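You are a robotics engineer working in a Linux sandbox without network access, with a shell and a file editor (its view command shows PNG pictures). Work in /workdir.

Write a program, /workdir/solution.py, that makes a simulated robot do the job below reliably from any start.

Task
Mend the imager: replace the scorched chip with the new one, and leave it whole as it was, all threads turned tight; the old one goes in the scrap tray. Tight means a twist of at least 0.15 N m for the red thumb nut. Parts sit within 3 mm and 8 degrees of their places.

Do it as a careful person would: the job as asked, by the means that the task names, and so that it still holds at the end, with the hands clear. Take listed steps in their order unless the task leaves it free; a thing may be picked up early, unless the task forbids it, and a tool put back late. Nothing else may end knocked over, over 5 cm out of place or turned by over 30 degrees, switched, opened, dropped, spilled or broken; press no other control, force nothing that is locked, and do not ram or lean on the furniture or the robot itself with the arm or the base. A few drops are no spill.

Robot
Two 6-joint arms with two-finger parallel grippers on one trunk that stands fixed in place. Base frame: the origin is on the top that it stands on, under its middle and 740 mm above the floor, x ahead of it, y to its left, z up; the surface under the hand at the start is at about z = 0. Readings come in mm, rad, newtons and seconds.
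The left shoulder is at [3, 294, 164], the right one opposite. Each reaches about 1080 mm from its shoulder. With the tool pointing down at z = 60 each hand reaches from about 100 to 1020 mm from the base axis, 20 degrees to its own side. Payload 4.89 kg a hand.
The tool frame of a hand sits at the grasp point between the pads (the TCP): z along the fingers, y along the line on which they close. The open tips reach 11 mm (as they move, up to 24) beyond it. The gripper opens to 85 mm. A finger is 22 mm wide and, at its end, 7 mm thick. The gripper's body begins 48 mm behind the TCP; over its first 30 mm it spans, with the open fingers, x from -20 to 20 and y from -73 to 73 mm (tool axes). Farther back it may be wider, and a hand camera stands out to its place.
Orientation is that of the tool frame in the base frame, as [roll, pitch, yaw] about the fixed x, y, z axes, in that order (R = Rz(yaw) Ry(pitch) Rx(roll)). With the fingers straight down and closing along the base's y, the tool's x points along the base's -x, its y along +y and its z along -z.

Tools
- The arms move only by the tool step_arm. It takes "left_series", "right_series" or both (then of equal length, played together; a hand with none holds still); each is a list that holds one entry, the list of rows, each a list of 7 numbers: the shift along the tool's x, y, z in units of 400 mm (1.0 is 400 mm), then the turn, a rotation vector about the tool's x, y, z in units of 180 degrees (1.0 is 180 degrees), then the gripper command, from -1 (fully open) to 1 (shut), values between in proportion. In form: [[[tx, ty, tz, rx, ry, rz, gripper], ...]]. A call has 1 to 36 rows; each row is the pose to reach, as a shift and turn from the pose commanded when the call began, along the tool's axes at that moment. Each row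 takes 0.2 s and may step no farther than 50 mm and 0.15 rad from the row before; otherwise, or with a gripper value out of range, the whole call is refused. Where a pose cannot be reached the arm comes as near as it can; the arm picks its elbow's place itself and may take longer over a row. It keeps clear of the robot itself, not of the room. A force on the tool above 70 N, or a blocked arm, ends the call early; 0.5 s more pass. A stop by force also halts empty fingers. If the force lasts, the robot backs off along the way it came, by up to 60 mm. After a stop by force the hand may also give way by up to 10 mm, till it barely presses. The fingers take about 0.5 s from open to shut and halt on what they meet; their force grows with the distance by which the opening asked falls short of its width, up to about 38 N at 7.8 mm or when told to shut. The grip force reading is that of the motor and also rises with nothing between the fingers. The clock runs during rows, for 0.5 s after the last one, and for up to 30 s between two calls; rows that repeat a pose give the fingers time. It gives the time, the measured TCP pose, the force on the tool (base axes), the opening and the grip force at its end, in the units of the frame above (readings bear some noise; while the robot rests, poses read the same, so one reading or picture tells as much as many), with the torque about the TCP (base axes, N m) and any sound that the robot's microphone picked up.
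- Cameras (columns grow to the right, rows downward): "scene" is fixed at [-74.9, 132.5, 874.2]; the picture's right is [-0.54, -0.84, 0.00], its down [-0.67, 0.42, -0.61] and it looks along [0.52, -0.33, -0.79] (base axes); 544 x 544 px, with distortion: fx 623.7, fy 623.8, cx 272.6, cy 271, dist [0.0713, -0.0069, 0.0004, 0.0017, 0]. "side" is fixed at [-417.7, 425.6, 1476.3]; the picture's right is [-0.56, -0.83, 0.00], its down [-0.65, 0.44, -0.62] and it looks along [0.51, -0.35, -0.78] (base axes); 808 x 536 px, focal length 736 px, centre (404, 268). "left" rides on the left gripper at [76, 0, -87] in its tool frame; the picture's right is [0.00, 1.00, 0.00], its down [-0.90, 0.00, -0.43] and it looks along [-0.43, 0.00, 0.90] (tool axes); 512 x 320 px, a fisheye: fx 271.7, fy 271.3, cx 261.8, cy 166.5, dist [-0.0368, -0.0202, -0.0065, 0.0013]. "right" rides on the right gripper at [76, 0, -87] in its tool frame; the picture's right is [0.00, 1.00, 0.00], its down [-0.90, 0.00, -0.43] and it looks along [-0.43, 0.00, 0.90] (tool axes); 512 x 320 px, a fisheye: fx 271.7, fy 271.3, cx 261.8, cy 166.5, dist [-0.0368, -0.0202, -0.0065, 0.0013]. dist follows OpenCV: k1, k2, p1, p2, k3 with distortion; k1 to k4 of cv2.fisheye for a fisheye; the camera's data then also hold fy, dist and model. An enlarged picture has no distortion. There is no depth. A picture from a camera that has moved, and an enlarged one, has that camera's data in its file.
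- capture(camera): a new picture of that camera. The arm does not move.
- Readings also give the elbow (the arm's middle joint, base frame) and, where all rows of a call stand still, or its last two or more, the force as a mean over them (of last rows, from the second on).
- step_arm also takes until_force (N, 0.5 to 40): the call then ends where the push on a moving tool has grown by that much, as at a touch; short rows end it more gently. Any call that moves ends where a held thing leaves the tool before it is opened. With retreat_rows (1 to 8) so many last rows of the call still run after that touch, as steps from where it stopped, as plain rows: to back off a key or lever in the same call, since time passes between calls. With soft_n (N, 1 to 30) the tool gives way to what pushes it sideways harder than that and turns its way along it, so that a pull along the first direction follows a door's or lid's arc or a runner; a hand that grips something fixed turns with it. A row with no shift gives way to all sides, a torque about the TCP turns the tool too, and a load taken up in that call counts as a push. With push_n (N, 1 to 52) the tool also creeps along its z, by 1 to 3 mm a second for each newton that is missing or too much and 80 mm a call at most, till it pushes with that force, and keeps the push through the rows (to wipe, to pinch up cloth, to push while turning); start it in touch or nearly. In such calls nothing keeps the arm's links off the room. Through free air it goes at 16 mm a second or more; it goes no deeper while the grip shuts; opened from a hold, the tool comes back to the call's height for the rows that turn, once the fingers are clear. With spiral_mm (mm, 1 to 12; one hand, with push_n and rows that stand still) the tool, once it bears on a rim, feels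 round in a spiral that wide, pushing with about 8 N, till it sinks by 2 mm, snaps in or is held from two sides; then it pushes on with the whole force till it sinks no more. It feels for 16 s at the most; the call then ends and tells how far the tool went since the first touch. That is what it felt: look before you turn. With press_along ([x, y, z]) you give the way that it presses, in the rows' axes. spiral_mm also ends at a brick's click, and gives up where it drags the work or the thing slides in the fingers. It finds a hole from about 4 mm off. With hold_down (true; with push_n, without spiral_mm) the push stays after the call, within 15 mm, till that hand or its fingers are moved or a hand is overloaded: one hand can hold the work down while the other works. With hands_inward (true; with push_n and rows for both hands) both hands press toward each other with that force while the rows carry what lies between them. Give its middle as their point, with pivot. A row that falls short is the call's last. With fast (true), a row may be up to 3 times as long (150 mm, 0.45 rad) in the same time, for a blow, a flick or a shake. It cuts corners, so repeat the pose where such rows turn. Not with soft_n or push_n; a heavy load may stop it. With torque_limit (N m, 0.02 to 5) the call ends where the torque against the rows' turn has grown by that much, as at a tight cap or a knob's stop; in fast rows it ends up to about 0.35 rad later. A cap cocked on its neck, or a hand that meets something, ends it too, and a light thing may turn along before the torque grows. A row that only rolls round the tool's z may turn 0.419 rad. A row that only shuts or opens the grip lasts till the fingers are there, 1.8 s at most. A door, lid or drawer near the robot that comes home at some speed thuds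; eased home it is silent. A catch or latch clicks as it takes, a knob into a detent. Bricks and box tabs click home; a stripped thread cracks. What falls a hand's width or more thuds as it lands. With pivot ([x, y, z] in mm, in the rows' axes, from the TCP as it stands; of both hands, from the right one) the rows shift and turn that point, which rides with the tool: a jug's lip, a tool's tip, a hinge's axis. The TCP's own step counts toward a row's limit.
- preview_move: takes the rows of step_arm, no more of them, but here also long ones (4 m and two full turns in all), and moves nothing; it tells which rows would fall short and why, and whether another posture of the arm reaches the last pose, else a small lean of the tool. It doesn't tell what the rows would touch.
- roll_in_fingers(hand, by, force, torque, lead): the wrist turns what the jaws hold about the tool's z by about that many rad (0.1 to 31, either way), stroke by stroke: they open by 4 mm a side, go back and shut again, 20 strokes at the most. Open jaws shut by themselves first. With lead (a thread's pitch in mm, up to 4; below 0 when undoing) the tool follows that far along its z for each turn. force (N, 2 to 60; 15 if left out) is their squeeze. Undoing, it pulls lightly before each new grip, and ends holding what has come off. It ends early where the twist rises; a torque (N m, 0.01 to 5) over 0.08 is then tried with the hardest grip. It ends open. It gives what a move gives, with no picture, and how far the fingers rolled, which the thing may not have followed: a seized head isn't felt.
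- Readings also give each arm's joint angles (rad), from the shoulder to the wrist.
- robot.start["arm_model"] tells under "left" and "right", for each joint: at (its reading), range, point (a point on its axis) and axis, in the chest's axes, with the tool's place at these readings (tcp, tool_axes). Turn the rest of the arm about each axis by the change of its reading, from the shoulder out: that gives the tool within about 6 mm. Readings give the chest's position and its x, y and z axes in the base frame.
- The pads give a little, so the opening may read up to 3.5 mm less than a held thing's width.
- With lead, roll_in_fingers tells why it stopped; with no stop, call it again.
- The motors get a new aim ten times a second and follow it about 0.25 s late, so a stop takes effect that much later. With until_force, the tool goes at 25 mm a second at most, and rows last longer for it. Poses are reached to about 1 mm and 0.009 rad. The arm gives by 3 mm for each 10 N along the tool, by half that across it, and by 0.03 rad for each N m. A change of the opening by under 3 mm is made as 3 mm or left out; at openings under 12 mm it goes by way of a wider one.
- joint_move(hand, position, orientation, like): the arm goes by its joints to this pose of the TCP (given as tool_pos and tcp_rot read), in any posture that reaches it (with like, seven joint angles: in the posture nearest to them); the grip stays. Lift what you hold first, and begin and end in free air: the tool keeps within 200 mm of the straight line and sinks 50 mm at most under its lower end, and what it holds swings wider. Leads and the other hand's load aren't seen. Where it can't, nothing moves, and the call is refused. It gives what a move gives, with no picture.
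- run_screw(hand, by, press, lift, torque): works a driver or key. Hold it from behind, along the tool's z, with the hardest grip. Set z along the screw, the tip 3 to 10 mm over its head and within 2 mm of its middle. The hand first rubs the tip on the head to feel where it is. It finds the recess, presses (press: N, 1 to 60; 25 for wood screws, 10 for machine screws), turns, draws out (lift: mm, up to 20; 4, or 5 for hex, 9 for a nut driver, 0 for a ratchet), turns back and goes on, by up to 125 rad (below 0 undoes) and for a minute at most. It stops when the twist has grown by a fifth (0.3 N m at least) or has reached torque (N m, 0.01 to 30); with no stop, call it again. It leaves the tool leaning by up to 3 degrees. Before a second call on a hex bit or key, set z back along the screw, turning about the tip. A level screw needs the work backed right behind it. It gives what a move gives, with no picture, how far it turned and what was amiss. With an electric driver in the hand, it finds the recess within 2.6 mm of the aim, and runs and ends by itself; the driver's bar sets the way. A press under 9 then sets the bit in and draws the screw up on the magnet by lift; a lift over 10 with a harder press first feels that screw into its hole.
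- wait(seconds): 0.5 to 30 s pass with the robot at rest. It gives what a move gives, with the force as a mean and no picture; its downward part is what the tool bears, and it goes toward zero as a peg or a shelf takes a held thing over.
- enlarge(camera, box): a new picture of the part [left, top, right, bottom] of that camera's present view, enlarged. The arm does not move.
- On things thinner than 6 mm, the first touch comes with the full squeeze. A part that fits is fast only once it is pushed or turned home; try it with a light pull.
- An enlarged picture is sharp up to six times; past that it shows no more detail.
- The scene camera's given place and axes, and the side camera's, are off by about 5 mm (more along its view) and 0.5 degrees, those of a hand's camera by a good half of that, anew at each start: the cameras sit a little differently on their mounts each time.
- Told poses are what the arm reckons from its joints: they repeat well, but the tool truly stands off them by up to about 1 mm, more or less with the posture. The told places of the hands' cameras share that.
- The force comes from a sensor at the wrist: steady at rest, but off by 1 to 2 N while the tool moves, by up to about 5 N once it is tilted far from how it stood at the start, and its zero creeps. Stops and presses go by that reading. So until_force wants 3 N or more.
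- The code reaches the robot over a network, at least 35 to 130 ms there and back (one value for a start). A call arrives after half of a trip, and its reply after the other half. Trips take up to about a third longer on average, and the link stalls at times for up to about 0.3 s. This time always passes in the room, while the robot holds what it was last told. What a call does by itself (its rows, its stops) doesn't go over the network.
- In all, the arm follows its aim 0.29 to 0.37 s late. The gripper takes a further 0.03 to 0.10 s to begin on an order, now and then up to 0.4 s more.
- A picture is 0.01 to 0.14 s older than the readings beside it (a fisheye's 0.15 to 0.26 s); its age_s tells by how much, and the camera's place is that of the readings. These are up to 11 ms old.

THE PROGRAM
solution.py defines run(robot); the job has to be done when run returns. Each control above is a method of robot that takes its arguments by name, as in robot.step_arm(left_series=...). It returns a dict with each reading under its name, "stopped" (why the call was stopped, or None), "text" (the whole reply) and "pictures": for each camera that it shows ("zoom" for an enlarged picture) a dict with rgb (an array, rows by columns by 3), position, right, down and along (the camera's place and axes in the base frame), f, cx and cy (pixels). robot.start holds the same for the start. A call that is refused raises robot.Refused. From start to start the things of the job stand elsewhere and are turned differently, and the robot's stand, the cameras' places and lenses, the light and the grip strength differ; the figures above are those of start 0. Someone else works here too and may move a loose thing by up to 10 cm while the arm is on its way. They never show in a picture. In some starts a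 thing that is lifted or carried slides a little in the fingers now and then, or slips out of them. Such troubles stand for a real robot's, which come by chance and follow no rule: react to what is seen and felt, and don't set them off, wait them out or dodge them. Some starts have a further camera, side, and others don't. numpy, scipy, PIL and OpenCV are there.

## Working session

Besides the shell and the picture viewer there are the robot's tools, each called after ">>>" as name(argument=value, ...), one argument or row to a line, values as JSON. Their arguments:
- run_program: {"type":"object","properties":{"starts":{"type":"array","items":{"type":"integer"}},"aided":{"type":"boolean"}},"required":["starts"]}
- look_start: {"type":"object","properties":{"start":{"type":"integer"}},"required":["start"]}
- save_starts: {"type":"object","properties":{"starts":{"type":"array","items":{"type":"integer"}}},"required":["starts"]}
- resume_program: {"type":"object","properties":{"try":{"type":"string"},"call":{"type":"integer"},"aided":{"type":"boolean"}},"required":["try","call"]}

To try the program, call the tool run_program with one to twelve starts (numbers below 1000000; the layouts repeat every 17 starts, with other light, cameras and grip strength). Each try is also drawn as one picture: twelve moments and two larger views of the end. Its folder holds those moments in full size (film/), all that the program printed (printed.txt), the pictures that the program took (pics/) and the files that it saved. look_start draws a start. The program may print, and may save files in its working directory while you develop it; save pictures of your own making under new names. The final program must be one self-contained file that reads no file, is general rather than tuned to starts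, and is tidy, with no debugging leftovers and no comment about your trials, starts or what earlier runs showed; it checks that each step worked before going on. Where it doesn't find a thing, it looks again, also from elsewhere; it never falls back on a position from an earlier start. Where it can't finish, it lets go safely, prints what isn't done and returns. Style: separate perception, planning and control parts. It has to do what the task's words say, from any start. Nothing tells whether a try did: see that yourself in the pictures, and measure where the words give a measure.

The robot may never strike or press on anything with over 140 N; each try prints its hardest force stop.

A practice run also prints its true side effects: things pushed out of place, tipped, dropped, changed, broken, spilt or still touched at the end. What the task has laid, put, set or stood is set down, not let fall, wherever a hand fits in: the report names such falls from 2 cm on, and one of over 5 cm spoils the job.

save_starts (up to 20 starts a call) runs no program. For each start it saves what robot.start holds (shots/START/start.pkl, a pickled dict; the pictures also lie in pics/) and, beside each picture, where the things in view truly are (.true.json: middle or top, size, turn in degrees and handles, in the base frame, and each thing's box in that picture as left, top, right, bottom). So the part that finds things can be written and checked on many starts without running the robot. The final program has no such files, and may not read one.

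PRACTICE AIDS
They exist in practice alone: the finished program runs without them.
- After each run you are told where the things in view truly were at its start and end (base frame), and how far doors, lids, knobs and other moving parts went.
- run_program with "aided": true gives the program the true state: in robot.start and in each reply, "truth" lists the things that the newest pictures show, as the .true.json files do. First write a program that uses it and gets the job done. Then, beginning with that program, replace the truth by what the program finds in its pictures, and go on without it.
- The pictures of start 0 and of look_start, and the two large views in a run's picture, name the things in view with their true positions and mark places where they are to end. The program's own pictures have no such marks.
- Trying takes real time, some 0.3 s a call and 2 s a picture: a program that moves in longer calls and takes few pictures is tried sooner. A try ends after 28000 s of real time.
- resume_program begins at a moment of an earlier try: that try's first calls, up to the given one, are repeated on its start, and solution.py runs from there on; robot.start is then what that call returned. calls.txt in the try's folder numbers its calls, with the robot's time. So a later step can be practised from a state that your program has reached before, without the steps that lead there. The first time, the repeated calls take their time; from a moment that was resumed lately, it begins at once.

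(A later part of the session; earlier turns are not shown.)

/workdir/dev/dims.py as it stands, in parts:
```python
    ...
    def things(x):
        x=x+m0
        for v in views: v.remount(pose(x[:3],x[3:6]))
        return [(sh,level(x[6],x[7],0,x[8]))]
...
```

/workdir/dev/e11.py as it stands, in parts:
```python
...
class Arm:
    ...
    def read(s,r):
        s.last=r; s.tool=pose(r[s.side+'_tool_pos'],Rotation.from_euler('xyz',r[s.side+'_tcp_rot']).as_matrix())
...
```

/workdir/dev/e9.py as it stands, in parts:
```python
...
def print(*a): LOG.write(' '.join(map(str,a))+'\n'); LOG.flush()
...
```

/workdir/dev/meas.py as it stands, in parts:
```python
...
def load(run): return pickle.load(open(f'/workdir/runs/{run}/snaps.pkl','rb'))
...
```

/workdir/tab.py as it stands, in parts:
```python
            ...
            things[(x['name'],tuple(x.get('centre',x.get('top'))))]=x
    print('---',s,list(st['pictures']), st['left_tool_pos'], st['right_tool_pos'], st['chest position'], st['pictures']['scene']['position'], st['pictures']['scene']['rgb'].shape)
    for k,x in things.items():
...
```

```bash
cd /workdir; df -h . | tail -1; grep -n "spiral" dev/e*.py | head -5; 
cat > src/00_head.py <<'E'
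"""Mend the imager: swap its scorched chip for the new one and put it together again.

The right hand does the work and looks with its own camera. Each part is found in pictures,
carried, and looked at again where it was put; a step that did not work is done anew.
"""

import itertools
from dataclasses import dataclass, field
from functools import cached_property

import cv2
import numpy as np
from numpy.linalg import inv, norm
from scipy import ndimage
from scipy.spatial.transform import Rotation


class Mishap(Exception):
    """A step went wrong in a way that another attempt may put right."""


class Failure(Exception):
    """The job cannot be carried on."""


E
cat > src/10_geometry.py <<'E'
# --------------------------------------------------------------------------------------
# Geometry: poses are 4 x 4 matrices, lengths are mm, angles are rad
# --------------------------------------------------------------------------------------

UP = np.array([0.0, 0.0, 1.0])


def unit(vector):
    return np.asarray(vector, float) / norm(vector)


def pose(place=(0, 0, 0), turn=(0, 0, 0)):
    """A pose from a place and either a rotation vector or a rotation matrix."""
    matrix = np.eye(4)
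    turn = np.asarray(turn, float)
    matrix[:3, :3] = turn if turn.ndim == 2 else cv2.Rodrigues(turn)[0]
    matrix[:3, 3] = place
    return matrix


def level(x, y, z, yaw):
    return pose((x, y, z), (0, 0, yaw))


def raised(matrix, by):
    return pose(by * UP) @ matrix


def apply(matrix, points):
    return np.asarray(points, float) @ matrix[:3, :3].T + matrix[:3, 3]


def yaw_of(matrix):
    return np.arctan2(matrix[1, 0], matrix[0, 0])


def turn_of(matrix):
    return Rotation.from_matrix(matrix[:3, :3]).as_rotvec()


def angle_between(first, second):
    return np.arccos(np.clip(np.dot(first, second), -1, 1))


def difference(first, second):
    """How far two poses are apart, and by what angle."""
    step = inv(first) @ second
    return norm(step[:3, 3]), norm(turn_of(step))


def moved(matrix, frame, by):
    """A pose shifted along and turned about the axes of another frame."""
    return frame @ pose(by[:3], by[3:]) @ inv(frame) @ matrix


def directions(count):
    """Unit vectors that are spread evenly over all directions."""
    height = np.linspace(1, -1, count)
    angle, radius = np.pi * (3 - np.sqrt(5)) * np.arange(count), np.sqrt(1 - height ** 2)
    return np.column_stack([radius * np.cos(angle), radius * np.sin(angle), height])


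class Shape:
    """A rigid body made of boxes and upright drums, with the edges that a camera can see.

    A box is (x, y, length, width, bottom, top) and a drum is (x, y, radius, bottom, top).
    Rings (x, y, z, radius) and frames (x, y, z, length, width) are outlines on level faces.
    Blocks are boxes that take up room but have no edges of their own.
    """

    SPACING = 1.5
    SIDES = directions(90)

    def __init__(self, boxes=(), drums=(), rings=(), frames=(), blocks=()):
        self.boxes = [(np.array([x - l / 2, y - w / 2, z0]), np.array([x + l / 2, y + w / 2, z1]))
                      for x, y, l, w, z0, z1 in [*boxes, *blocks]]
        self.drums = list(drums)
        self.pieces = [np.array(list(itertools.product(*zip(low, high)))) for low, high in self.boxes]
        rims = [np.vstack([self._ring(x, y, z, r) for z in (z0, z1)]) for x, y, r, z0, z1 in drums]
        self.pieces += [rim[:, :3] for rim in rims]
        self.corners = np.vstack(self.pieces)
        self.centre = (self.corners.min(0) + self.corners.max(0)) / 2
        self.radius = norm(self.corners - self.centre, axis=1).max()
        lines = rims + [self._ring(*ring) for ring in rings]
        for x, y, z, l, w in [*frames, *((x, y, z, l, w) for x, y, l, w, z0, z1 in boxes for z in (z0, z1))]:
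            corners = [(x + i * l / 2, y + j * w / 2, z) for i, j in ((1, 1), (-1, 1), (-1, -1), (1, -1))]
            lines += [self._line(corners[k - 1], corners[k]) for k in range(4)]
        lines += [self._line((x + i * l / 2, y + j * w / 2, z0), (x + i * l / 2, y + j * w / 2, z1))
                  for x, y, l, w, z0, z1 in boxes if z1 - z0 > 4 for i in (1, -1) for j in (1, -1)]
        self.lines = np.vstack(lines)

    def _line(self, start, end):
        start, end = np.array(start, float), np.array(end, float)
        count = max(1, round(norm(end - start) / self.SPACING))
        share = (np.arange(count)[:, None] + 0.5) / count
        return np.hstack([start + share * (end - start), np.tile(unit(end - start), (count, 1))])

    def _ring(self, x, y, z, radius):
        angle = np.linspace(0, 2 * np.pi, max(20, round(2 * np.pi * radius / self.SPACING)), endpoint=False)
        cos, sin, flat = np.cos(angle), np.sin(angle), np.zeros_like(angle)
        return np.column_stack([x + radius * cos, y + radius * sin, flat + z, -sin, cos, flat])

    def hides(self, points, eye, margin=-0.15):
        """Which points this shape, grown by the margin, hides from the eye (all in its own frame)."""
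        ray = eye - points
        ray[np.abs(ray) < 1e-9] = 1e-9
        hidden = np.zeros(len(points), bool)
        for low, high in self.boxes:
            first, second = (low - margin - points) / ray, (high + margin - points) / ray
            enter, leave = np.minimum(first, second).max(1), np.maximum(first, second).min(1)
            hidden |= np.maximum(enter, 0) < np.minimum(leave, 1)
        for x, y, radius, bottom, top in self.drums:
            offset = points[:, :2] - (x, y)
            square = (ray[:, :2] ** 2).sum(1)
            middle = -(offset * ray[:, :2]).sum(1) / square
            half = np.sqrt(np.maximum(middle ** 2 - ((offset ** 2).sum(1) - (radius + margin) ** 2) / square, 0))
            first, second = (bottom - margin - points[:, 2]) / ray[:, 2], (top + margin - points[:, 2]) / ray[:, 2]
            enter = np.maximum(middle - half, np.minimum(first, second))
            leave = np.minimum(middle + half, np.maximum(first, second))
            hidden |= np.maximum(enter, 0) < np.minimum(leave, 1)
        return hidden

    def edges_seen_from(self, eye):
        """Rows of a point on a visible edge and that edge's direction."""
        lines = [self.lines]
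        for x, y, radius, bottom, top in self.drums:
            away = np.hypot(eye[0] - x, eye[1] - y)
            if away > 2 * radius:
                for side in (1, -1):
                    angle = np.arctan2(eye[1] - y, eye[0] - x) + side * np.arccos(radius / away)
                    limb = (x + radius * np.cos(angle), y + radius * np.sin(angle))
                    lines.append(self._line((*limb, bottom), (*limb, top)))
        lines = np.vstack(lines)
        return lines[~self.hides(lines[:, :3], eye)]

    @cached_property
    def sketches(self):
        """A few points of the visible edges, measured from the centre, as seen from each side."""
        seen = [self.edges_seen_from(self.centre + 300 * side) for side in self.SIDES]
        sketches = np.array([lines[np.linspace(0, len(lines) - 1, 72).astype(int)] for lines in seen])
        sketches[..., :3] -= self.centre
        return sketches

    def resting(self, turn):
        """Its pose when it lies turned like that on the level z = 0, with its centre over the origin."""
        turned = pose(turn=turn)
        return pose((*-apply(turned, self.centre)[:2], -apply(turned, self.corners)[:, 2].min()), turn)


E
cat > src/20_things.py <<'E'
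# --------------------------------------------------------------------------------------
# The things of the job, and the hand
# --------------------------------------------------------------------------------------

STUD_X = 37.0
STUD_TOP = 94.5
NUT_ON_STUD = 5.0  # how far above its seat a nut rests before its thread has caught
PITCH = 0.8
TRAY_FLOOR = 4.0
FULL_GAP = 85.0


@dataclass(frozen=True)
class Grip:
    """A way to hold a part: the point between the pads, and how far the fingertips reach past it."""

    pinch: tuple
    depth: float
    width: float
    turn: float
    seats: bool = True  # whether it holds the part steadily enough to fit it


@dataclass(eq=False)
class Thing:
    """Something to be found or moved. Its pose is where it was last seen or put, if that is known."""

    name: str
    shape: Shape
    tone: tuple  # bounds of its redness, blueness and brightness, set against the table's
    skin: list  # points that show this tone from most sides
    grips: list = ()
    seat: np.ndarray = None  # its place in the imager
    lies: list = ()  # the turns in which it can lie other than upright
    round: bool = False
    reversible: bool = False  # it is the same upside down
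    pose: np.ndarray = None
    rests: list = field(init=False)

    def __post_init__(self):
        self.skin = np.array(self.skin, float)
        self.rests = [self.shape.resting(turn) for turn in [(0, 0, 0), *self.lies]]

    @property
    def centre(self):
        return apply(self.pose, self.shape.centre)

    def alike(self, where, reference):
        """Of the poses that look the same as the given one, that which is turned most like the reference."""
        middle = pose(self.shape.centre)
        if self.round:
            back = where[:3, :3].T @ reference[:3, :3]
            return where @ level(0, 0, 0, np.arctan2(back[1, 0] - back[0, 1], back[0, 0] + back[1, 1]))
        if self.reversible and where[2, 2] < 0:
            where = where @ middle @ pose(turn=(np.pi, 0, 0)) @ inv(middle)
        return min((where, where @ level(0, 0, 0, np.pi)), key=lambda same: difference(same, reference)[1])


def mirrored(x, y, *rest):
    return [(i * x, j * y, *rest) for i in (1, -1) for j in (1, -1)]


def at_studs(*rest):
    return [(STUD_X, 0, *rest), (-STUD_X, 0, *rest)]


def lattice(xs, ys, zs):
    return list(itertools.product(xs, ys, zs))


def grips(pinch, depth, width, turns=(0, np.pi), seats=True):
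    return [Grip(pinch, depth, width, turn, seats) for turn in turns]


def slab(width):
    return Shape(boxes=[(0, 0, 90, width, 0, 8)],
                 rings=[ring for z in (0, 8) for ring in (*at_studs(z, 3.25), (0, 0, z, 8))])


def chip(name, tone):
    return Thing(name, Shape(boxes=[(0, 0, 42, 32, 0, 10)], frames=[(0, 0, 10, 18, 13)]), tone,
                 lattice((-16, 16), (-9, 0, 9), (6,)) + lattice((-5, 5), (-12, 12), (6,)),
                 grips((0, 0, 6), 3, 32) + grips((0, 0, 6), 3, 42, (np.pi / 2, -np.pi / 2), seats=False),
                 pose(52 * UP), [(np.pi / 2, 0, 0), (-np.pi / 2, 0, 0), (0, np.pi / 2, 0), (np.pi, 0, 0)])


def nut(side):
    return Thing("thumb nut", Shape(drums=[(0, 0, 11.25, 22, 32), (0, 0, 5.1, 3, 22), (0, 0, 7.45, 0, 3)],
                                    rings=[(0, 0, 0, 2.67), (0, 0, 32, 2.67)]),
                 RED, lattice((-5, 5), (-5, 5), (27,)) + lattice((0,), (0,), (2, 7, 12, 17)),
                 grips((0, 0, 27), 6, 22, np.arange(12) * np.pi / 6), pose((side * STUD_X, 0, 85)),
                 [(0, 1.4, 0), (np.pi, 0, 0)], round=True)


RED = ((0.85, -0.5, -3), (4, 0.35, 1.5))
BASE_PLATE, BODY, LENS = (0, 0, 170, 100, 0, 6.5), (0, 0, 108, 70, 8, 49), (0, -60, 38, 50, 10, 50)
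CHAMFERED = [(0, 0, 167, 97, 6.5, 8), (0, 0, 102, 64, 49, 52)]
CONNECTORS = [(0, 23.5, 56, 8, 2, 13), (0, -23.5, 56, 8, 2, 13)]


class Kit:
    """All things of the job."""

    def __init__(self):
        self.whole = Thing(
            "imager", Shape(boxes=[BASE_PLATE, BODY, (0, 0, 112, 56, 70, 72), (0, 0, 92, 34, 80, 85)],
                            drums=at_studs(11.25, 107, 117)),
            RED, [(side * STUD_X + x, y, 113) for side in (1, -1) for x in (-4, 4) for y in (-4, 4)])
        self.housing = Thing(
            "housing", Shape(boxes=[BASE_PLATE, BODY, *mirrored(23.4, 14.85, 2.2, 9, 52, 55.3),
                                    *mirrored(19.9, 18.35, 9, 2.2, 52, 55.3)],
                             drums=at_studs(4.5, 52, 59.3) + at_studs(2.45, 59.3, STUD_TOP),
                             rings=mirrored(76.4, 40.4, 8.5, 3), blocks=[*CHAMFERED, LENS],
                             frames=[(0, 0, 8, 167, 97), (0, 0, 52, 102, 64), (0, 0, 52, 24, 16)]), (), [])
        self.tray = Thing(
            "scrap tray", Shape(frames=[(0, 0, 25, 130, 100), (0, 0, 25, 123, 93), (0, 0, TRAY_FLOOR, 123, 93)],
                                blocks=[(0, 0, 130, 100, 0, TRAY_FLOOR)]
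                                + [(side * 63, 0, 3, 99, 0, 25) for side in (1, -1)]
                                + [(0, side * 48, 129, 3, 0, 25) for side in (1, -1)]),
            ((0.4, -3, -1.5), (1.0, -0.55, 1)), lattice((-52, -20, 20, 52), (-37, 37), (12,)))
        self.old_chip = chip("scorched chip", ((0.47, -0.45, -2), (0.9, -0.06, -0.1)))
        self.new_chip = chip("new chip", ((0.22, -0.35, -0.4), (0.65, 0.1, 2)))
        self.frame = Thing("contact frame", slab(36), ((0.42, -0.8, -1.2), (0.85, -0.25, 1)),
                           lattice((-28, -16, 16, 28), (-11, 11), (4,)), grips((0, 0, 5), 3.5, 36),
                           pose(62 * UP), [(np.pi / 2, 0, 0)], reversible=True)
        self.board = Thing(
            "driver board", Shape(boxes=[(0, 0, 112, 56, 0, 2), *CONNECTORS, *mirrored(44, 21, 11, 9, 2, 3.4)],
                                  rings=[*at_studs(2, 3.25), (0, 0, 2, 8)],
                                  frames=[(0, side * 23.5, 13, 50, 3) for side in (1, -1)]),
            ((-0.8, -1, -2), (0.2, -0.2, 0.4)), lattice((-48, -28, -16, 16, 28, 48), (-8, 8), (1,)),
            grips((0, 0, 7), 4.8, 55), pose(70 * UP), [(np.pi, 0, 0)])
        self.plate = Thing("backing plate", slab(28), ((-0.4, 0.24, -2), (0.4, 1, 0.6)),
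                           lattice((-28, -16, 16, 28), (-8, 8), (4,)),
                           grips((0, 0, 5), 3, 28) + grips((43, 0, 5), 1.7, 28, seats=False)
                           + grips((-43, 0, 5), 1.7, 28, seats=False),
                           pose(72 * UP), [(np.pi / 2, 0, 0)], reversible=True)
        self.cooler = Thing(
            "cooler", Shape(boxes=[(0, 0, 92, 34, 0, 5), *((k * 4.55, 0, 1.5, 34, 5, 20) for k in range(-4, 5))],
                            rings=at_studs(0, 3.25) + at_studs(5, 3.25)),
            ((0.24, -0.2, -1), (0.6, 0.15, 2)), lattice((-42, -28, 28, 42), (-10, 10), (3,)),
            grips((0, 0, 12), 6.7, 34), pose(80 * UP), [(np.pi, 0, 0), (np.pi / 2, 0, 0)])
        self.nuts = [nut(1), nut(-1)]
        self.stack = [self.frame, self.board, self.plate, self.cooler]
        self.built_in = [self.old_chip, *self.stack, *self.nuts]
        self.all = [self.housing, self.tray, self.new_chip, *self.built_in]

    def assemble(self, imager):
        """Take the imager to stand whole at a pose."""
        self.housing.pose = imager
        for part in self.built_in:
            part.pose = self.seat_of(part)

    def seat_of(self, part):
        return self.housing.pose @ part.seat

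    def placed(self, but=None):
        """The (shape, pose) pairs of the things whose places are known."""
        return [(thing.shape, thing.pose) for thing in self.all if thing is not but and thing.pose is not None]


def tip_reach(gap):
    """How far the fingertips stand beyond the TCP at an opening."""
    return np.sqrt(57.1 ** 2 - (gap / 2 - 5) ** 2) - 32.2


def fingers(gap):
    """The boxes of the fingers, their links and the palm at an opening, in the tool frame."""
    tip = tip_reach(gap)
    return [(0, 0, 44, 130, -80, -42)] + [box for side in (1, -1) for box in (
        (0, side * (gap / 2 + 4), 22, 8, tip - 38, tip),
        (0, side * (gap / 2 + 10), 24, 8, tip - 38, tip - 12),
        (0, side * (gap / 2 + 16), 38, 30, tip - 70, tip - 36))]


@cache
def hand_points(gap):
    """Points on the outline of the whole hand, with its camera and wrist, in the tool frame."""
    body = Shape(boxes=[(0, 0, 40, 146, -80, -48), (80, 0, 44, 40, -125, -78), (-45, 0, 24, 50, -125, -80)],
                 drums=[(0, 0, 42, -140, -80), (0, 0, 42, -200, -170), (0, 0, 65, -300, -230)])
    return np.vstack([Shape(boxes=fingers(gap)).lines[::2, :3], body.lines[::7, :3]])


E
sed -i 's/from functools import cached_property/from functools import cache, cached_property/' src/00_head.py
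cat > src/30_view.py <<'E'
# --------------------------------------------------------------------------------------
# Perception: pictures
# --------------------------------------------------------------------------------------

TABLE_TONE = ((-0.22, -0.16, -9), (0.17, 0.16, 9))
BEARINGS = 8


def sample(image, pixels):
    pixels = np.asarray(pixels, np.float32)
    return cv2.remap(image, pixels[..., 0], pixels[..., 1], cv2.INTER_LINEAR)


class View:
    """An undistorted picture of the hand camera, with where the hand stood and how wide it was open."""

    def __init__(self, picture, tool, gap, mount):
        self.rgb = picture["rgb"].astype(np.float32)
        self.focal = picture["f"]
        self.centre = np.array([picture["cx"], picture["cy"]])
        self.size = np.array(self.rgb.shape[1::-1])
        axes = np.column_stack([picture["right"], picture["down"], picture["along"]])
        self.told = pose(picture["position"], Rotation.from_matrix(axes).as_matrix())
        self.hand = (Shape(boxes=fingers(gap)), tool)
        self.remount(mount)
        smooth = cv2.GaussianBlur(self.rgb, (0, 0), 0.9)
        self.slopes = [cv2.Sobel(smooth, cv2.CV_32F, 1 - k, k, scale=1 / 8) for k in (0, 1)]
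        self.grain = max(0.25, np.median(np.sqrt((self.slopes[0] ** 2 + self.slopes[1] ** 2).sum(2))))

    def remount(self, mount):
        """Correct the camera's told pose by how it truly sits on its mount."""
        self.camera = self.told @ mount
        self.eye = self.camera[:3, 3]

    def project(self, points):
        seen = (points - self.eye) @ self.camera[:3, :3]
        return self.focal * seen[..., :2] / np.maximum(seen[..., 2:], 1.0) + self.centre

    def cells(self, points):
        """The row and column that show each point; those outside of the picture fall on its border."""
        pixels = np.clip(self.project(points) + 0.5, 0, self.size - 1).astype(int)
        return pixels[..., 1], pixels[..., 0]

    @cached_property
    def open(self):
        """Which pixels lie inside the border and beside the fingers."""
        mask = np.zeros(self.rgb.shape[:2], np.uint8)
        mask[2:-2, 2:-2] = 1
        shape, tool = self.hand
        for piece in shape.pieces:
            cv2.fillConvexPoly(mask, cv2.convexHull(self.project(apply(tool, piece)).astype(np.int32)), 0)
        return mask > 0

    @cached_property
    def tone(self):
        """Redness, blueness and brightness, set against the table's so that the light drops out."""
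        red, green, blue = cv2.split(np.log(cv2.GaussianBlur(self.rgb, (0, 0), 1.3) + 4))
        tone = np.dstack([red - green, blue - green, green])
        table = (tone[..., 0] < -0.2) & (np.abs(tone[..., 1]) < 0.22)
        return tone - (np.median(tone[table], axis=0) if table.any() else 0)

    def tinted(self, bounds):
        return ((self.tone > bounds[0]) & (self.tone < bounds[1])).all(2) & self.open

    @cached_property
    def edge_distances(self):
        """For each bearing, how far each pixel is from an edge that runs that way."""
        by_x, by_y = self.slopes
        edges = cv2.Canny(*((16 * slope).astype(np.int16) for slope in self.slopes),
                          16 * 1.5 * self.grain, 16 * 3 * self.grain, L2gradient=True) > 0
        doubled = np.arctan2(-2 * (by_x * by_y).sum(2), (by_y ** 2 - by_x ** 2).sum(2))
        runs = [edges & (np.cos(doubled - 2 * np.pi * k / BEARINGS) > 0.78) for k in range(BEARINGS)]
        return np.array([cv2.distanceTransform((~run).astype(np.uint8), cv2.DIST_L2, 3) for run in runs])

    def shows(self, points, others=()):
        """Which points are in the picture, hidden neither by the hand nor by other (shape, pose) pairs."""
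        pixels = self.project(points)
        shown = ((pixels > 3) & (pixels < self.size - 4)).all(1)
        for shape, where in [self.hand, *others]:
            back = inv(where)
            shown[shown] = ~shape.hides(apply(back, points[shown]), apply(back, self.eye), margin=0.4)
        return shown

    def match(self, shape, where, reach, others=()):
        """Seek each visible edge of a shape in the picture, up to so many pixels to either side.

        Gives the edge points (shape frame), their normals in the picture, where along these the
        picture's edge lies, how far that is from the shape's edge, and its clearness (0 to 1).
        """
        lines = shape.edges_seen_from(apply(inv(where), self.eye))
        points, ways = np.hsplit(lines[self.shows(apply(where, lines[:, :3]), others)], 2)
        if not len(points):
            return points, np.zeros((0, 2)), np.zeros(0), np.zeros(0), np.zeros(0)
        pixels = self.project(apply(where, points))
        along = self.project(apply(where, points + 0.1 * ways)) - pixels
        normals = along[:, ::-1] * (1, -1) / np.maximum(norm(along, axis=1, keepdims=True), 1e-9)
        steps = np.arange(-reach - 0.5, reach + 0.51, 0.5)
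        probes = pixels[:, None] + steps[:, None] * normals[:, None]
        by_x, by_y = (sample(slope, probes) for slope in self.slopes)
        nx, ny = normals[:, 0, None, None], normals[:, 1, None, None]
        across, askew = ((by_x * nx + by_y * ny) ** 2).sum(2), ((by_x * ny - by_y * nx) ** 2).sum(2)
        strength = np.sqrt(np.maximum(across - 3 * askew, 0))
        before, here, after = strength[:, :-2], strength[:, 1:-1], strength[:, 2:]
        clear = (here >= before) * (here > after) * here ** 2 / (here ** 2 + (3 * self.grain) ** 2)
        merit = clear * here ** 0.25 * np.exp(-(steps[1:-1] / reach) ** 2)
        best = (np.arange(len(points)), merit.argmax(1))
        bend = np.minimum(before[best] - 2 * here[best] + after[best], -1e-6)
        offsets = steps[1:-1][best[1]] + np.clip(0.25 * (before[best] - after[best]) / bend, -0.25, 0.25)
        return points, normals, (pixels * normals).sum(1) + offsets, offsets, clear[best]


E
cat > src/35_fit.py <<'E'
# --------------------------------------------------------------------------------------
# Perception: finding things in pictures
# --------------------------------------------------------------------------------------

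ANY_WAY = (3, 3, 3, 0.1, 0.1, 0.1)
LEVEL = (3, 3, 1e-3, 1e-5, 1e-5, 0.1)
IN_FINGERS = (3, 0.4, 2, 0.01, 0.06, 0.01)


def adjust(views, things, spread, others=(), reaches=(6, 4, 3, 2)):
    """Find the numbers that best lay shapes on the edges in the views.

    things(numbers) gives the (shape, pose) pairs; spread tells how far each number may well be from 0.
    """
    spread = np.asarray(spread, float)
    scaled = np.zeros(len(spread))
    for reach in reaches:
        placed = things(scaled * spread)
        matches = [(k, view, view.match(*thing, reach, [*others, *placed[:k], *placed[k + 1:]]))
                   for view in views for k, thing in enumerate(placed)]

        def misses(trial):
            tried = things(trial * spread)
            return np.concatenate([(view.project(apply(tried[k][1], points)) * normals).sum(1) - goal
                                   for k, view, (points, normals, goal, _, _) in matches])

        clear = np.concatenate([match[4] for _, _, match in matches])
        for _ in range(3):
            miss = misses(scaled)
            slopes = np.column_stack([(misses(scaled + step) - miss) / 1e-2 for step in 1e-2 * np.eye(len(spread))])
            weights = 0.3 * clear / (1 + (miss / (0.3 * reach)) ** 2)
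            scaled -= np.linalg.solve(slopes.T @ (weights[:, None] * slopes) + np.eye(len(spread)),
                                      slopes.T @ (weights * miss) + scaled)
    return scaled * spread


def agreement(views, shape, where, others=()):
    """The share of a shape's visible edges that the views bear out."""
    matches = [view.match(shape, where, 2, others) for view in views]
    merit = np.concatenate([clear * (np.abs(offsets) < 1.6) for _, _, _, offsets, clear in matches])
    return merit.sum() / max(len(merit), 40 * len(views))


def tint(views, thing, where, others=()):
    """The share of a thing's visible skin that has its tone."""
    points = apply(where, thing.skin)
    tinted = np.concatenate([view.tinted(thing.tone)[view.cells(points[view.shows(points, others)])]
                             for view in views])
    return tinted.mean() if len(tinted) else 0.5


@dataclass
class Sighting:
    pose: np.ndarray
    merit: float


def refine(views, thing, guess, spread, others=(), axes=np.eye(3)):
    """Lay a thing on the views from a close guess, letting it shift along and turn about the given axes."""
    frame = pose(apply(guess, thing.shape.centre), axes)
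    by = adjust(views, lambda trial: [(thing.shape, moved(guess, frame, trial))], spread, others)
    where = moved(guess, frame, by)
    merit = agreement(views, thing.shape, where, others) * min(1, 0.3 + 1.4 * tint(views, thing, where, others))
    return Sighting(where, merit)


class Swarm:
    """Many rough guesses at a thing's pose, which are weighed all at once."""

    def __init__(self, views, thing, turns, centres):
        self.views, self.thing, self.turns, self.centres = views, thing, turns, centres
        self.tints = [cv2.GaussianBlur(view.tinted(thing.tone).astype(np.float32), (0, 0), 1.5) for view in views]
        self.merits = None

    def weigh(self, slack):
        """Sort the guesses by how near their edges lie to the pictures', and by the tone that they cover."""
        shape, back = self.thing.shape, self.turns.transpose(0, 2, 1)
        skin = (self.thing.skin - shape.centre) @ back + self.centres[:, None]
        edge_hits = edge_count = skin_hits = skin_count = 0
        for view, tinted in zip(self.views, self.tints):
            toward = view.eye - self.centres
            sketch = shape.sketches[((back @ toward[..., None])[..., 0] @ shape.SIDES.T).argmax(1)]
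            points = sketch[..., :3] @ back + self.centres[:, None]
            along = view.project(points + sketch[..., 3:] @ back) - view.project(points)
            bearing = np.round(np.arctan2(along[..., 1], along[..., 0]) * BEARINGS / np.pi).astype(int) % BEARINGS
            cells = view.cells(points)
            leeway = 0.7 + slack * view.focal / norm(toward, axis=1, keepdims=True)
            edge_hits += (view.open[cells] / (1 + (view.edge_distances[(bearing, *cells)] / leeway) ** 2)).mean(1)
            edge_count += view.open[cells].mean(1)
            cells = view.cells(skin)
            skin_hits += tinted[cells].mean(1)
            skin_count += view.open[cells].mean(1)
        merits = edge_hits / (edge_count + 0.4) * (0.25 + skin_hits / (skin_count + 0.2))
        order = np.argsort(-merits)
        self.turns, self.centres, self.merits = self.turns[order], self.centres[order], merits[order]

    def leaders(self, count, apart, turned):
        """The best guesses that differ from all better ones by so many mm or by such an angle."""
        free, chosen = np.ones(len(self.centres), bool), []
        while free.any() and len(chosen) < count:
            k = free.argmax()
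            chosen.append(k)
            cosines = np.einsum("nij,ij->nj", self.turns, self.turns[k])
            same = cosines[:, 2] > np.cos(turned)
            if not self.thing.round:
                same &= np.abs(cosines[:, 0]) > np.cos(turned)
            free &= ~(same & (norm(self.centres - self.centres[k], axis=1) < apart))
        return chosen

    def breed(self, count, slack, spread, random):
        """Replace the guesses by the leading ones and scattered copies of them."""
        turned = slack / self.thing.shape.radius
        parents = self.leaders(count, 2 * slack, 3 * turned)
        scatter = random.normal(size=(30, len(parents), 6)) * (np.array(spread) > 0.01) * random.random((30, 1, 1))
        scatter[0] = 0
        scatter = scatter.reshape(-1, 6)
        parents = np.tile(parents, 30)
        self.centres = self.centres[parents] + slack * scatter[:, :3]
        self.turns = Rotation.from_rotvec(1.5 * turned * scatter[:, 3:]).as_matrix() @ self.turns[parents]

    def poses(self, indices):
        return [pose(self.centres[k], self.turns[k]) @ pose(-self.thing.shape.centre) for k in indices]


def search(views, thing, centres, others=(), spread=ANY_WAY):
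    """Sightings of a thing that has its centre near one of the given points, the likeliest first."""
    random = np.random.default_rng(0)
    rests = np.array([rest[:3, :3] for rest in thing.rests + thing.rests[:1] * 2])
    swarm = Swarm(views, thing, None, None)
    reach = norm(thing.skin - thing.shape.centre, axis=1).min()
    hits = shown = 0
    for view, tinted in zip(views, swarm.tints):
        width = 3 + 2 * int(reach * view.focal / view.eye[2])
        cells = view.cells(centres)
        hits += cv2.dilate(tinted, np.ones((width, width)))[cells] * view.open[cells]
        shown += view.open[cells]
    chances = (hits / (shown + 0.3)) ** 6
    if not chances.sum():
        return []
    count = 6000
    tilts = random.normal(size=(count, 3)) * random.choice([0, 0.15, 0.5], (count, 1)) * (spread[3] > 0.01)
    yaws = random.uniform(-np.pi, np.pi, (count, 1)) * UP
    swarm.turns = (Rotation.from_rotvec(tilts) * Rotation.from_rotvec(yaws)).as_matrix() @ random.choice(rests, count)
    swarm.centres = centres[random.choice(len(centres), count, p=chances / chances.sum())]
    swarm.weigh(5)
    for parents, slack in ((120, 6), (80, 5), (50, 4), (40, 3), (30, 2.2), (24, 1.6), (20, 1.1)):
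        swarm.breed(parents, slack, spread, random)
        swarm.weigh(0.6 * slack)
    guesses = swarm.poses(swarm.leaders(8, 4, 0.25))
    return sorted((refine(views, thing, guess, spread, others) for guess in guesses), key=lambda seen: -seen.merit)


def find_in_hand(view, part, expected, pinch, others):
    """A held part may have slid along the pads and swung about the point where they pinch it."""
    tool = view.hand[1]
    frame = pose(apply(expected, pinch), tool[:3, :3])
    guesses = np.array([moved(expected, frame, (x, 0, z, 0, swing, 0)) for x, z, swing in itertools.product(
        np.arange(-15, 15.1, 1.5), np.arange(-3, 12.1, 1.5), np.arange(-0.56, 0.57, 0.07))])
    swarm = Swarm([view], part, guesses[:, :3, :3], guesses[:, :3, :3] @ part.shape.centre + guesses[:, :3, 3])
    swarm.weigh(0.8)
    unmoved, *slid = [refine([view], part, guess, IN_FINGERS, others, tool[:3, :3])
                      for guess in [expected, *swarm.poses(swarm.leaders(4, 2.5, 0.12))]]
    best = max(slid, key=lambda seen: seen.merit)
    return best if best.merit > 1.08 * unmoved.merit else unmoved


def lens_forward(views, imager):
    """The imager's outline looks the same from both sides; its dark lens tells which is the front."""
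    def brightness(where):
        points = apply(where, lattice((-8, 0, 8), (-62, -70, -78), (32,)))
        return np.median([view.tone[..., 2][view.cells(point)] for view in views for point in points
                          if view.open[view.cells(point)]] or [0])
    return min((imager, imager @ level(0, 0, 0, np.pi)), key=brightness)


def calibrate(views, things, imager, mount, reaches):
    """How the camera sits on its mount, and where the imager stands, from views round the latter."""
    def placed(numbers):
        for view in views:
            view.remount(mount @ pose(numbers[:3], numbers[3:6]))
        return [(shape, imager @ level(*numbers[6:8], 0, numbers[8]) @ seat) for shape, seat in things]

    numbers = adjust(views, placed, (2, 2, 2, 0.005, 0.005, 0.005, 3, 3, 0.03), reaches=reaches)
    placed(numbers)
    return mount @ pose(numbers[:3], numbers[3:6]), imager @ level(*numbers[6:8], 0, numbers[8])


E
cat > src/40_ground.py <<'E'
# --------------------------------------------------------------------------------------
# Perception: a map of heights
# --------------------------------------------------------------------------------------


class Ground:
    """Where the table has been seen bare, and how high things stand elsewhere."""

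    CELL = 2.0
    CORNER = np.array([-150.0, -800.0])
    SIZE = (500, 560)

    def __init__(self):
        self.points = np.dstack([*(np.indices(self.SIZE) * self.CELL + self.CORNER[:, None, None]),
                                 np.zeros(self.SIZE)])
        self.bare = np.zeros(self.SIZE, bool)
        self.barred = np.zeros(self.SIZE, bool)
        self.fixed = np.zeros(self.SIZE, np.float32)
        self.tall = np.zeros(self.SIZE, bool)

    def cells(self, points):
        index = np.clip(np.round((points[..., :2] - self.CORNER) / self.CELL), 0, np.array(self.SIZE) - 1)
        return index[..., 0].astype(int), index[..., 1].astype(int)

    def distance_to(self, mask):
        return cv2.distanceTransform((~mask).astype(np.uint8), cv2.DIST_L2, 5) * self.CELL

    def learn(self, views, things):
        """Take in the bare table in some views. What else is there is low if it is narrow, and tall if wide."""
        for view in views:
            table = ndimage.binary_opening(view.tinted(TABLE_TONE), iterations=2)
            self.bare |= table[view.cells(self.points)]
        self.bare |= self.distance_to(self.draw(things) > 0) < 5
        taken = ndimage.binary_opening(~self.bare, iterations=3, border_value=1)
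        self.tall = taken & (self.distance_to(self.distance_to(~taken) > 42) < 60)
        self.fixed = np.where(self.tall, np.minimum(40 + 4 * self.distance_to(~self.tall), 280), 11 * taken)

    def bar(self, place, radius):
        """Keep off a place where something unseen was in the way."""
        self.barred |= norm(self.points[..., :2] - place[:2], axis=2) < radius

    def draw(self, things):
        """The heights of some (shape, pose) pairs."""
        heights = np.zeros(self.SIZE, np.float32)
        pieces = [apply(where, piece) for shape, where in things for piece in shape.pieces]
        for piece in sorted(pieces, key=lambda corners: corners[:, 2].max()):
            outline = np.round(16 * (piece[:, 1::-1] - self.CORNER[::-1]) / self.CELL).astype(np.int32)
            cv2.fillConvexPoly(heights, cv2.convexHull(outline), float(piece[:, 2].max()), shift=4)
        return heights

    def heights(self, things, margin=0):
        """The heights of everything, spread sideways by a margin."""
        heights = np.maximum(self.fixed, self.draw(things)).astype(np.float32)
        width = 1 + 2 * round(margin / self.CELL)
        return cv2.dilate(heights, cv2.getStructuringElement(cv2.MORPH_ELLIPSE, (width, width)))

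    def overlap(self, heights, points):
        """How far the points would have to rise to be clear; below zero if they are."""
        return (heights[self.cells(points)] - points[:, 2]).max()

    def lying_places(self, thing, others, near=None, within=np.inf):
        """Points at which the centre of a thing could be that lies on the table or on the others."""
        step = 3 if near is None else 2
        tops = cv2.dilate(self.draw(others), np.ones((1 + round(thing.shape.radius / self.CELL),) * 2))
        lowest = min(apply(rest, thing.shape.centre)[2] for rest in thing.rests)
        spots, tops, tall = (grid[::step, ::step] for grid in (self.points, tops, self.fixed > 100))
        possible = ~tall if near is None else norm(spots[..., :2] - near[:2], axis=2) < within
        return np.vstack([spots[possible & (z < tops + 18)] + z * UP for z in np.arange(lowest, 135, 6)])


E
cat > dev/lib.py <<'E'
import glob,pickle,time,json,sys,os
for f in sorted(glob.glob('/workdir/src/*.py')): exec(compile(open(f).read(),f,'exec'))
def overlay(view,things,scale=1,col=(255,0,255)):
    im=cv2.resize(view.rgb.astype('u1'),None,fx=scale,fy=scale,interpolation=cv2.INTER_CUBIC)
    for sh,w in things:
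        L=sh.edges_seen_from(apply(inv(w),view.eye))
        for u in view.project(apply(w,L[:,:3])): cv2.circle(im,(int((u[0]+.5)*scale),int((u[1]+.5)*scale)),0,col,-1)
    return im
def save(ims,cols,name='/workdir/pics/a.png',size=None):
    if size: ims=[cv2.resize(i,(size,size*i.shape[0]//i.shape[1]),interpolation=cv2.INTER_AREA) for i in ims]
    ims=list(ims)+[np.zeros_like(ims[0])]*(-len(ims)%cols)
    cv2.imwrite(name,np.vstack([np.hstack(ims[i:i+cols]) for i in range(0,len(ims),cols)])[...,::-1])
E
mv src/50_kinematics.py /tmp/50_old.py
cat > dev/t_survey.py <<'E'
exec(open('/workdir/dev/lib.py').read())
ims=[]
for st in sys.argv[1:]:
    S=pickle.load(open(f'/workdir/runs/012_start{st}/survey.pkl','rb'))['snaps']
    T={t['name']:t for s in S for t in s['truth'] if 'centre' in t}
    t0=time.time()
    V=[View(S[i]['pic'],S[i]['tool'],85,np.eye(4)) for i in (2,8,10,6)]
    kit=Kit(); g=Ground()
    c=g.points[::3,::3].reshape(-1,3)+kit.whole.shape.centre[2]*UP
    r=search(V,kit.whole,c,spread=LEVEL); I=lens_forward(V,r[0].pose); t1=time.time()
    tr=T['finned chip cooler']; err=lambda I,tr:((I[:2,3]-tr['centre'][:2]).round(1),round((np.degrees(yaw_of(I))-tr['yaw']+180)%360-180,1))
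    print(st,'imager',*err(I,tr),[round(x.merit,2) for x in r[:3]],round(t1-t0,1),end=' | ')
    th=[(kit.housing.shape,np.eye(4))]+[(p.shape,p.seat) for p in (kit.board,*kit.nuts)]
    m,I=calibrate(V,th,I,np.eye(4),(6,4,3,2)); print(*err(I,tr),m[:3,3].round(1),end=' | ')
    C=[View(S[i]['pic'],S[i]['tool'],85,m) for i in (12,13,14,15)]
    m,I=calibrate(V+C,th+[(kit.cooler.shape,kit.cooler.seat)][:0],I,m,(12,9,6,4,3,2)); kit.assemble(I)
    print(*err(I,tr),m[:3,3].round(1),round(agreement(C,kit.housing.shape,I,kit.placed(kit.housing)),2),round(time.time()-t1,1))
    g.learn(V+C,kit.placed())
    for th,n in ((kit.tray,'scrap tray'),(kit.new_chip,'new chip')):
        t1=time.time(); r=search(V,th,g.lying_places(th,kit.placed()),kit.placed(),LEVEL if th is kit.tray else ANY_WAY)
        print('    ',n,[((apply(x.pose,th.shape.centre)-T[n]['centre']).round().astype(int).tolist(),round((np.degrees(yaw_of(x.pose))-T[n]['yaw']+90)%180-90),round(np.degrees(np.arccos(min(1,x.pose[2,2])))),round(float(x.merit),2)) for x in r[:3]],T[n]['tilt'],round(time.time()-t1,1))
        th.pose=r[0].pose; g.learn([],kit.placed())
    H=g.heights(kit.placed()); ims.append(cv2.applyColorMap(np.clip(np.sqrt(H)*15,0,255).astype('u1'),cv2.COLORMAP_TURBO)[::-1,::-1,::-1])
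save(ims,4,size=420)
E
python3 dev/t_survey.py 0 1 2 3 4 5 6 7 8 9 10 13
```

```text
/dev/vda        252G  1.8G   80G   3% /
dev/e10.py:42:        if mode: r=a.play(still*3,push_n=8,spiral_mm=3)
0 imager [ 2.5 -3.5] 0.1 [np.float64(0.54), np.float64(0.53), np.float64(0.53)] 2.0 | [ 0.7 -2.6] -0.1 [ 0.5  1.3 -0. ] | [ 0.  -1.1] -0.0 [2.9 1.3 1. ] 0.68 1.7Traceback (most recent call last):
  File "/workdir/dev/t_survey.py", line 20, in <module>
    t1=time.time(); r=search(V,th,g.lying_places(th,kit.placed()),kit.placed(),LEVEL if th is kit.tray else ANY_WAY)
                      ~~~~~~^^^^^^^^^^^^^^^^^^^^^^^^^^^^^^^^^^^^^^^^^^^^^^^^^^^^^^^^^^^^^^^^^^^^^^^^^^^^^^^^^^^^^^^^
  File "/workdir/src/35_fit.py", line 145, in search
    swarm.weigh(5)
    ~~~~~~~~~~~^^^
  File "/workdir/src/35_fit.py", line 82, in weigh
    sketch = shape.sketches[((back @ toward[..., None])[..., 0] @ shape.SIDES.T).argmax(1)]
             ^^^^^^^^^^^^^^
    val = self.func(instance)
  File "/workdir/src/10_geometry.py", line 140, in sketches
    sketches = np.array([lines[np.linspace(0, len(lines) - 1, 72).astype(int)] for lines in seen])
                         ~~~~~^^^^^^^^^^^^^^^^^^^^^^^^^^^^^^^^^^^^^^^^^^^^^^^^
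IndexError: index 0 is out of bounds for axis 0 with size 0
```

```bash
cd /workdir; python3 - <<'E'
s=open('src/20_things.py').read()
s=s.replace('''Shape(frames=[(0, 0, 25, 130, 100), (0, 0, 25, 123, 93), (0, 0, TRAY_FLOOR, 123, 93)],
''','''Shape(frames=[(0, 0, 0, 130, 100), (0, 0, 25, 130, 100), (0, 0, 25, 123, 93),
                                        (0, 0, TRAY_FLOOR, 123, 93)],
''')
open('src/20_things.py','w').write(s)
E
sed -i 's/round(x.merit,2)/round(float(x.merit),2)/' dev/t_survey.py; python3 dev/t_survey.py 0 1 2 3 4 5 6 7 8 9 10 13
```

```text
0 imager [ 2.5 -3.5] 0.1 [0.54, 0.53, 0.53] 2.4 | [ 0.7 -2.6] -0.1 [ 0.5  1.3 -0. ] | [ 0.  -1.1] -0.0 [2.9 1.3 1. ] 0.68 1.8
     scrap tray [([-15, 13, -1], 90, 0, 0.41), ([-15, 13, -1], 90, 0, 0.41), ([-15, -17, 0], -90, 0, 0.4)] 0 2.5
     new chip [([0, -2, -1], 0, 7, 0.83), ([0, -2, 0], 1, 8, 0.83), ([294, 302, 2], -34, 95, 0.81)] 10 1.6
1 imager [ 1.7 -0. ] 0.1 [0.74, 0.74, 0.74] 2.1 | [ 0.7 -0.1] 0.0 [ 1.1  2.8 -6.2] | [0.6 0.4] -0.0 [ 0.5  2.1 -6.2] 0.83 1.8
     scrap tray [([17, -17, -1], 0, 0, 0.45), ([-16, 19, -1], 4, 0, 0.44), ([-22, 22, 0], 0, 0, 0.44)] 0 2.5
     new chip [([-171, 246, 94], -51, 156, 0.84), ([-151, 260, 82], 38, 82, 0.82), ([-147, 284, -4], 39, 92, 0.77)] 0 1.4
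2 imager [-0.5  0.3] -0.2 [0.75, 0.75, 0.74] 2.0 | [-0.4  0.3] -0.0 [ 0.3 -1.7 -1. ] | [-0.3  0.2] -0.0 [ 0.2 -2.5 -0.8] 0.72 1.8
     scrap tray [([2, 24, -1], -90, 0, 0.43), ([-24, 23, -1], 0, 0, 0.42), ([-22, 0, -1], 90, 0, 0.4)] 0 2.6
     new chip [([108, 125, 91], -71, 163, 0.8), ([108, 125, 93], -72, 170, 0.8), ([109, 124, 96], -71, 167, 0.79)] 0 1.5
3 imager [-0.9  2.4] -0.2 [0.63, 0.62, 0.59] 1.9 | [-0.7 -0.7] 0.1 [ 2.   3.3 -2.1] | [-0.4 -0.5] 0.0 [ 2.5  2.9 -1.4] 0.73 1.8
     scrap tray [([-17, 22, 0], 0, 0, 0.46), ([-19, 19, -1], 0, 0, 0.45), ([-20, 26, 0], 0, 0, 0.42)] 0 2.4
     new chip [([84, -57, 72], 35, 80, 0.82), ([85, -57, 74], 33, 81, 0.79), ([65, -73, 80], -60, 127, 0.79)] 12 1.4
4 imager [0.1 1.2] 0.3 [0.71, 0.7, 0.69] 1.7 | [0.4 1. ] 0.1 [ 1.2  0.4 -1. ] | [-0.   0.9] 0.2 [ 1.3  0.3 -0.7] 0.7 1.8
     scrap tray [([-1, 4, -1], 3, 0, 0.64), ([5, 0, -1], -5, 0, 0.57), ([-3, 4, 0], 2, 0, 0.56)] 0 2.4
     new chip [([0, 1, -1], 0, 3, 0.79), ([0, 1, -1], 0, 5, 0.78), ([0, 1, 4], -2, 19, 0.76)] 0 1.5
5 imager [1.  2.9] -0.4 [0.58, 0.58, 0.58] 2.0 | [0.4 0.1] -0.0 [-0.   4.7  0.4] | [0.3 0.1] -0.0 [0.3 3.8 0.2] 0.7 1.7
     scrap tray [([6, 7, 0], -7, 0, 0.47), ([-22, 21, 0], 0, 0, 0.41), ([-22, 0, -1], 90, 0, 0.38)] 0 2.4
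     new chip [([118, 161, 85], 15, 99, 0.81), ([119, 161, 85], 13, 98, 0.8), ([99, 146, 96], -76, 170, 0.74)] 0 1.4
6 imager [-0.8  0. ] -0.0 [0.66, 0.66, 0.65] 1.9 | [ 0.3 -0. ] -0.0 [-1.2 -0.2 -2.6] | [ 0. -0.] 0.0 [-0.9 -0.9 -2.1] 0.78 1.7
     scrap tray [([3, 3, -1], -1, 0, 0.75), ([2, 3, -1], -1, 0, 0.73), ([6, 5, -1], 0, 0, 0.61)] 0 2.5
     new chip [([-9, 278, 82], -39, 162, 0.84), ([-10, 279, 89], -39, 144, 0.84), ([-9, 278, 87], -39, 171, 0.83)] 13 1.5
7 imager [-1.5  0.9] 0.2 [0.69, 0.68, 0.68] 2.1 | [-0.6 -0.6] 0.2 [2.2 1.3 2.1] | [-0.4 -0.4] 0.1 [3.5 0.4 2.7] 0.78 1.7
     scrap tray [([-27, 17, -1], 0, 0, 0.43), ([-34, 21, -1], 0, 0, 0.39), ([-38, 24, -1], 0, 0, 0.39)] 0 2.3
     new chip [([-12, 221, 91], 79, 146, 0.82), ([-13, 222, 94], 77, 151, 0.81), ([-14, 222, 93], 85, 149, 0.81)] 0 1.4
8 imager [ 0.5 -0.9] -0.0 [0.8, 0.8, 0.8] 2.1 | [ 0.2 -0.8] 0.1 [-0.4  2.6 -1.4] | [ 0.2 -0.4] -0.0 [ 0.2  1.5 -1.4] 0.77 1.7
     scrap tray [([-17, 16, -1], 0, 0, 0.5), ([-14, 18, 0], 0, 0, 0.49), ([-19, 18, 0], 0, 0, 0.46)] 0 2.4
     new chip [([221, 487, 19], 71, 84, 0.83), ([94, 145, 63], -64, 81, 0.81), ([102, 139, 83], -25, 98, 0.81)] 0 1.4
9 imager [ 1.5 -2.4] -0.5 [0.72, 0.72, 0.72] 1.9 | [-0.3 -0.7] 0.1 [-0.6  2.2 -1.9] | [-0.3 -0.6] 0.1 [-0.2  1.6 -1.6] 0.79 1.7
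     scrap tray [([3, 6, 0], -4, 0, 0.64), ([5, 6, -1], -4, 0, 0.63), ([5, 7, 0], -4, 0, 0.6)] 0 2.3
     new chip [([20, 149, 93], -55, 172, 0.84), ([21, 147, 88], -57, 151, 0.84), ([20, 149, 93], -55, 177, 0.83)] 0 1.4
10 imager [-0.4 -0.3] -0.1 [0.72, 0.71, 0.71] 2.1 | [-0.1 -0.1] 0.0 [0.1 0.7 1.7] | [-0.2  0. ] 0.1 [-0.8 -0.2  2. ] 0.74 1.7
     scrap tray [([18, -18, -1], 0, 0, 0.4), ([-21, 0, -1], -90, 0, 0.39), ([-21, 0, -1], -90, 0, 0.39)] 0 2.4
     new chip [([0, 0, -1], 1, 5, 0.79), ([0, 0, 0], 1, 4, 0.79), ([77, 168, 79], 60, 98, 0.76)] 0 1.4
13 imager [-3.1  0.3] 0.1 [0.68, 0.68, 0.67] 2.1 | [ 0.  -0.8] -0.1 [ 2.1 -0.5  1.1] | [ 0.1 -0.9] -0.0 [ 2.7 -1.1  2.2] 0.82 1.7
     scrap tray [([-6, 13, 0], 6, 0, 0.46), ([-21, 0, -1], 90, 0, 0.44), ([-21, 0, -1], 90, 0, 0.43)] 0 2.3
     new chip [([-1, -2, 1], 1, 160, 0.83), ([-2, -3, -1], 1, 161, 0.8), ([1, 0, 1], 0, 177, 0.8)] 0 1.5
```

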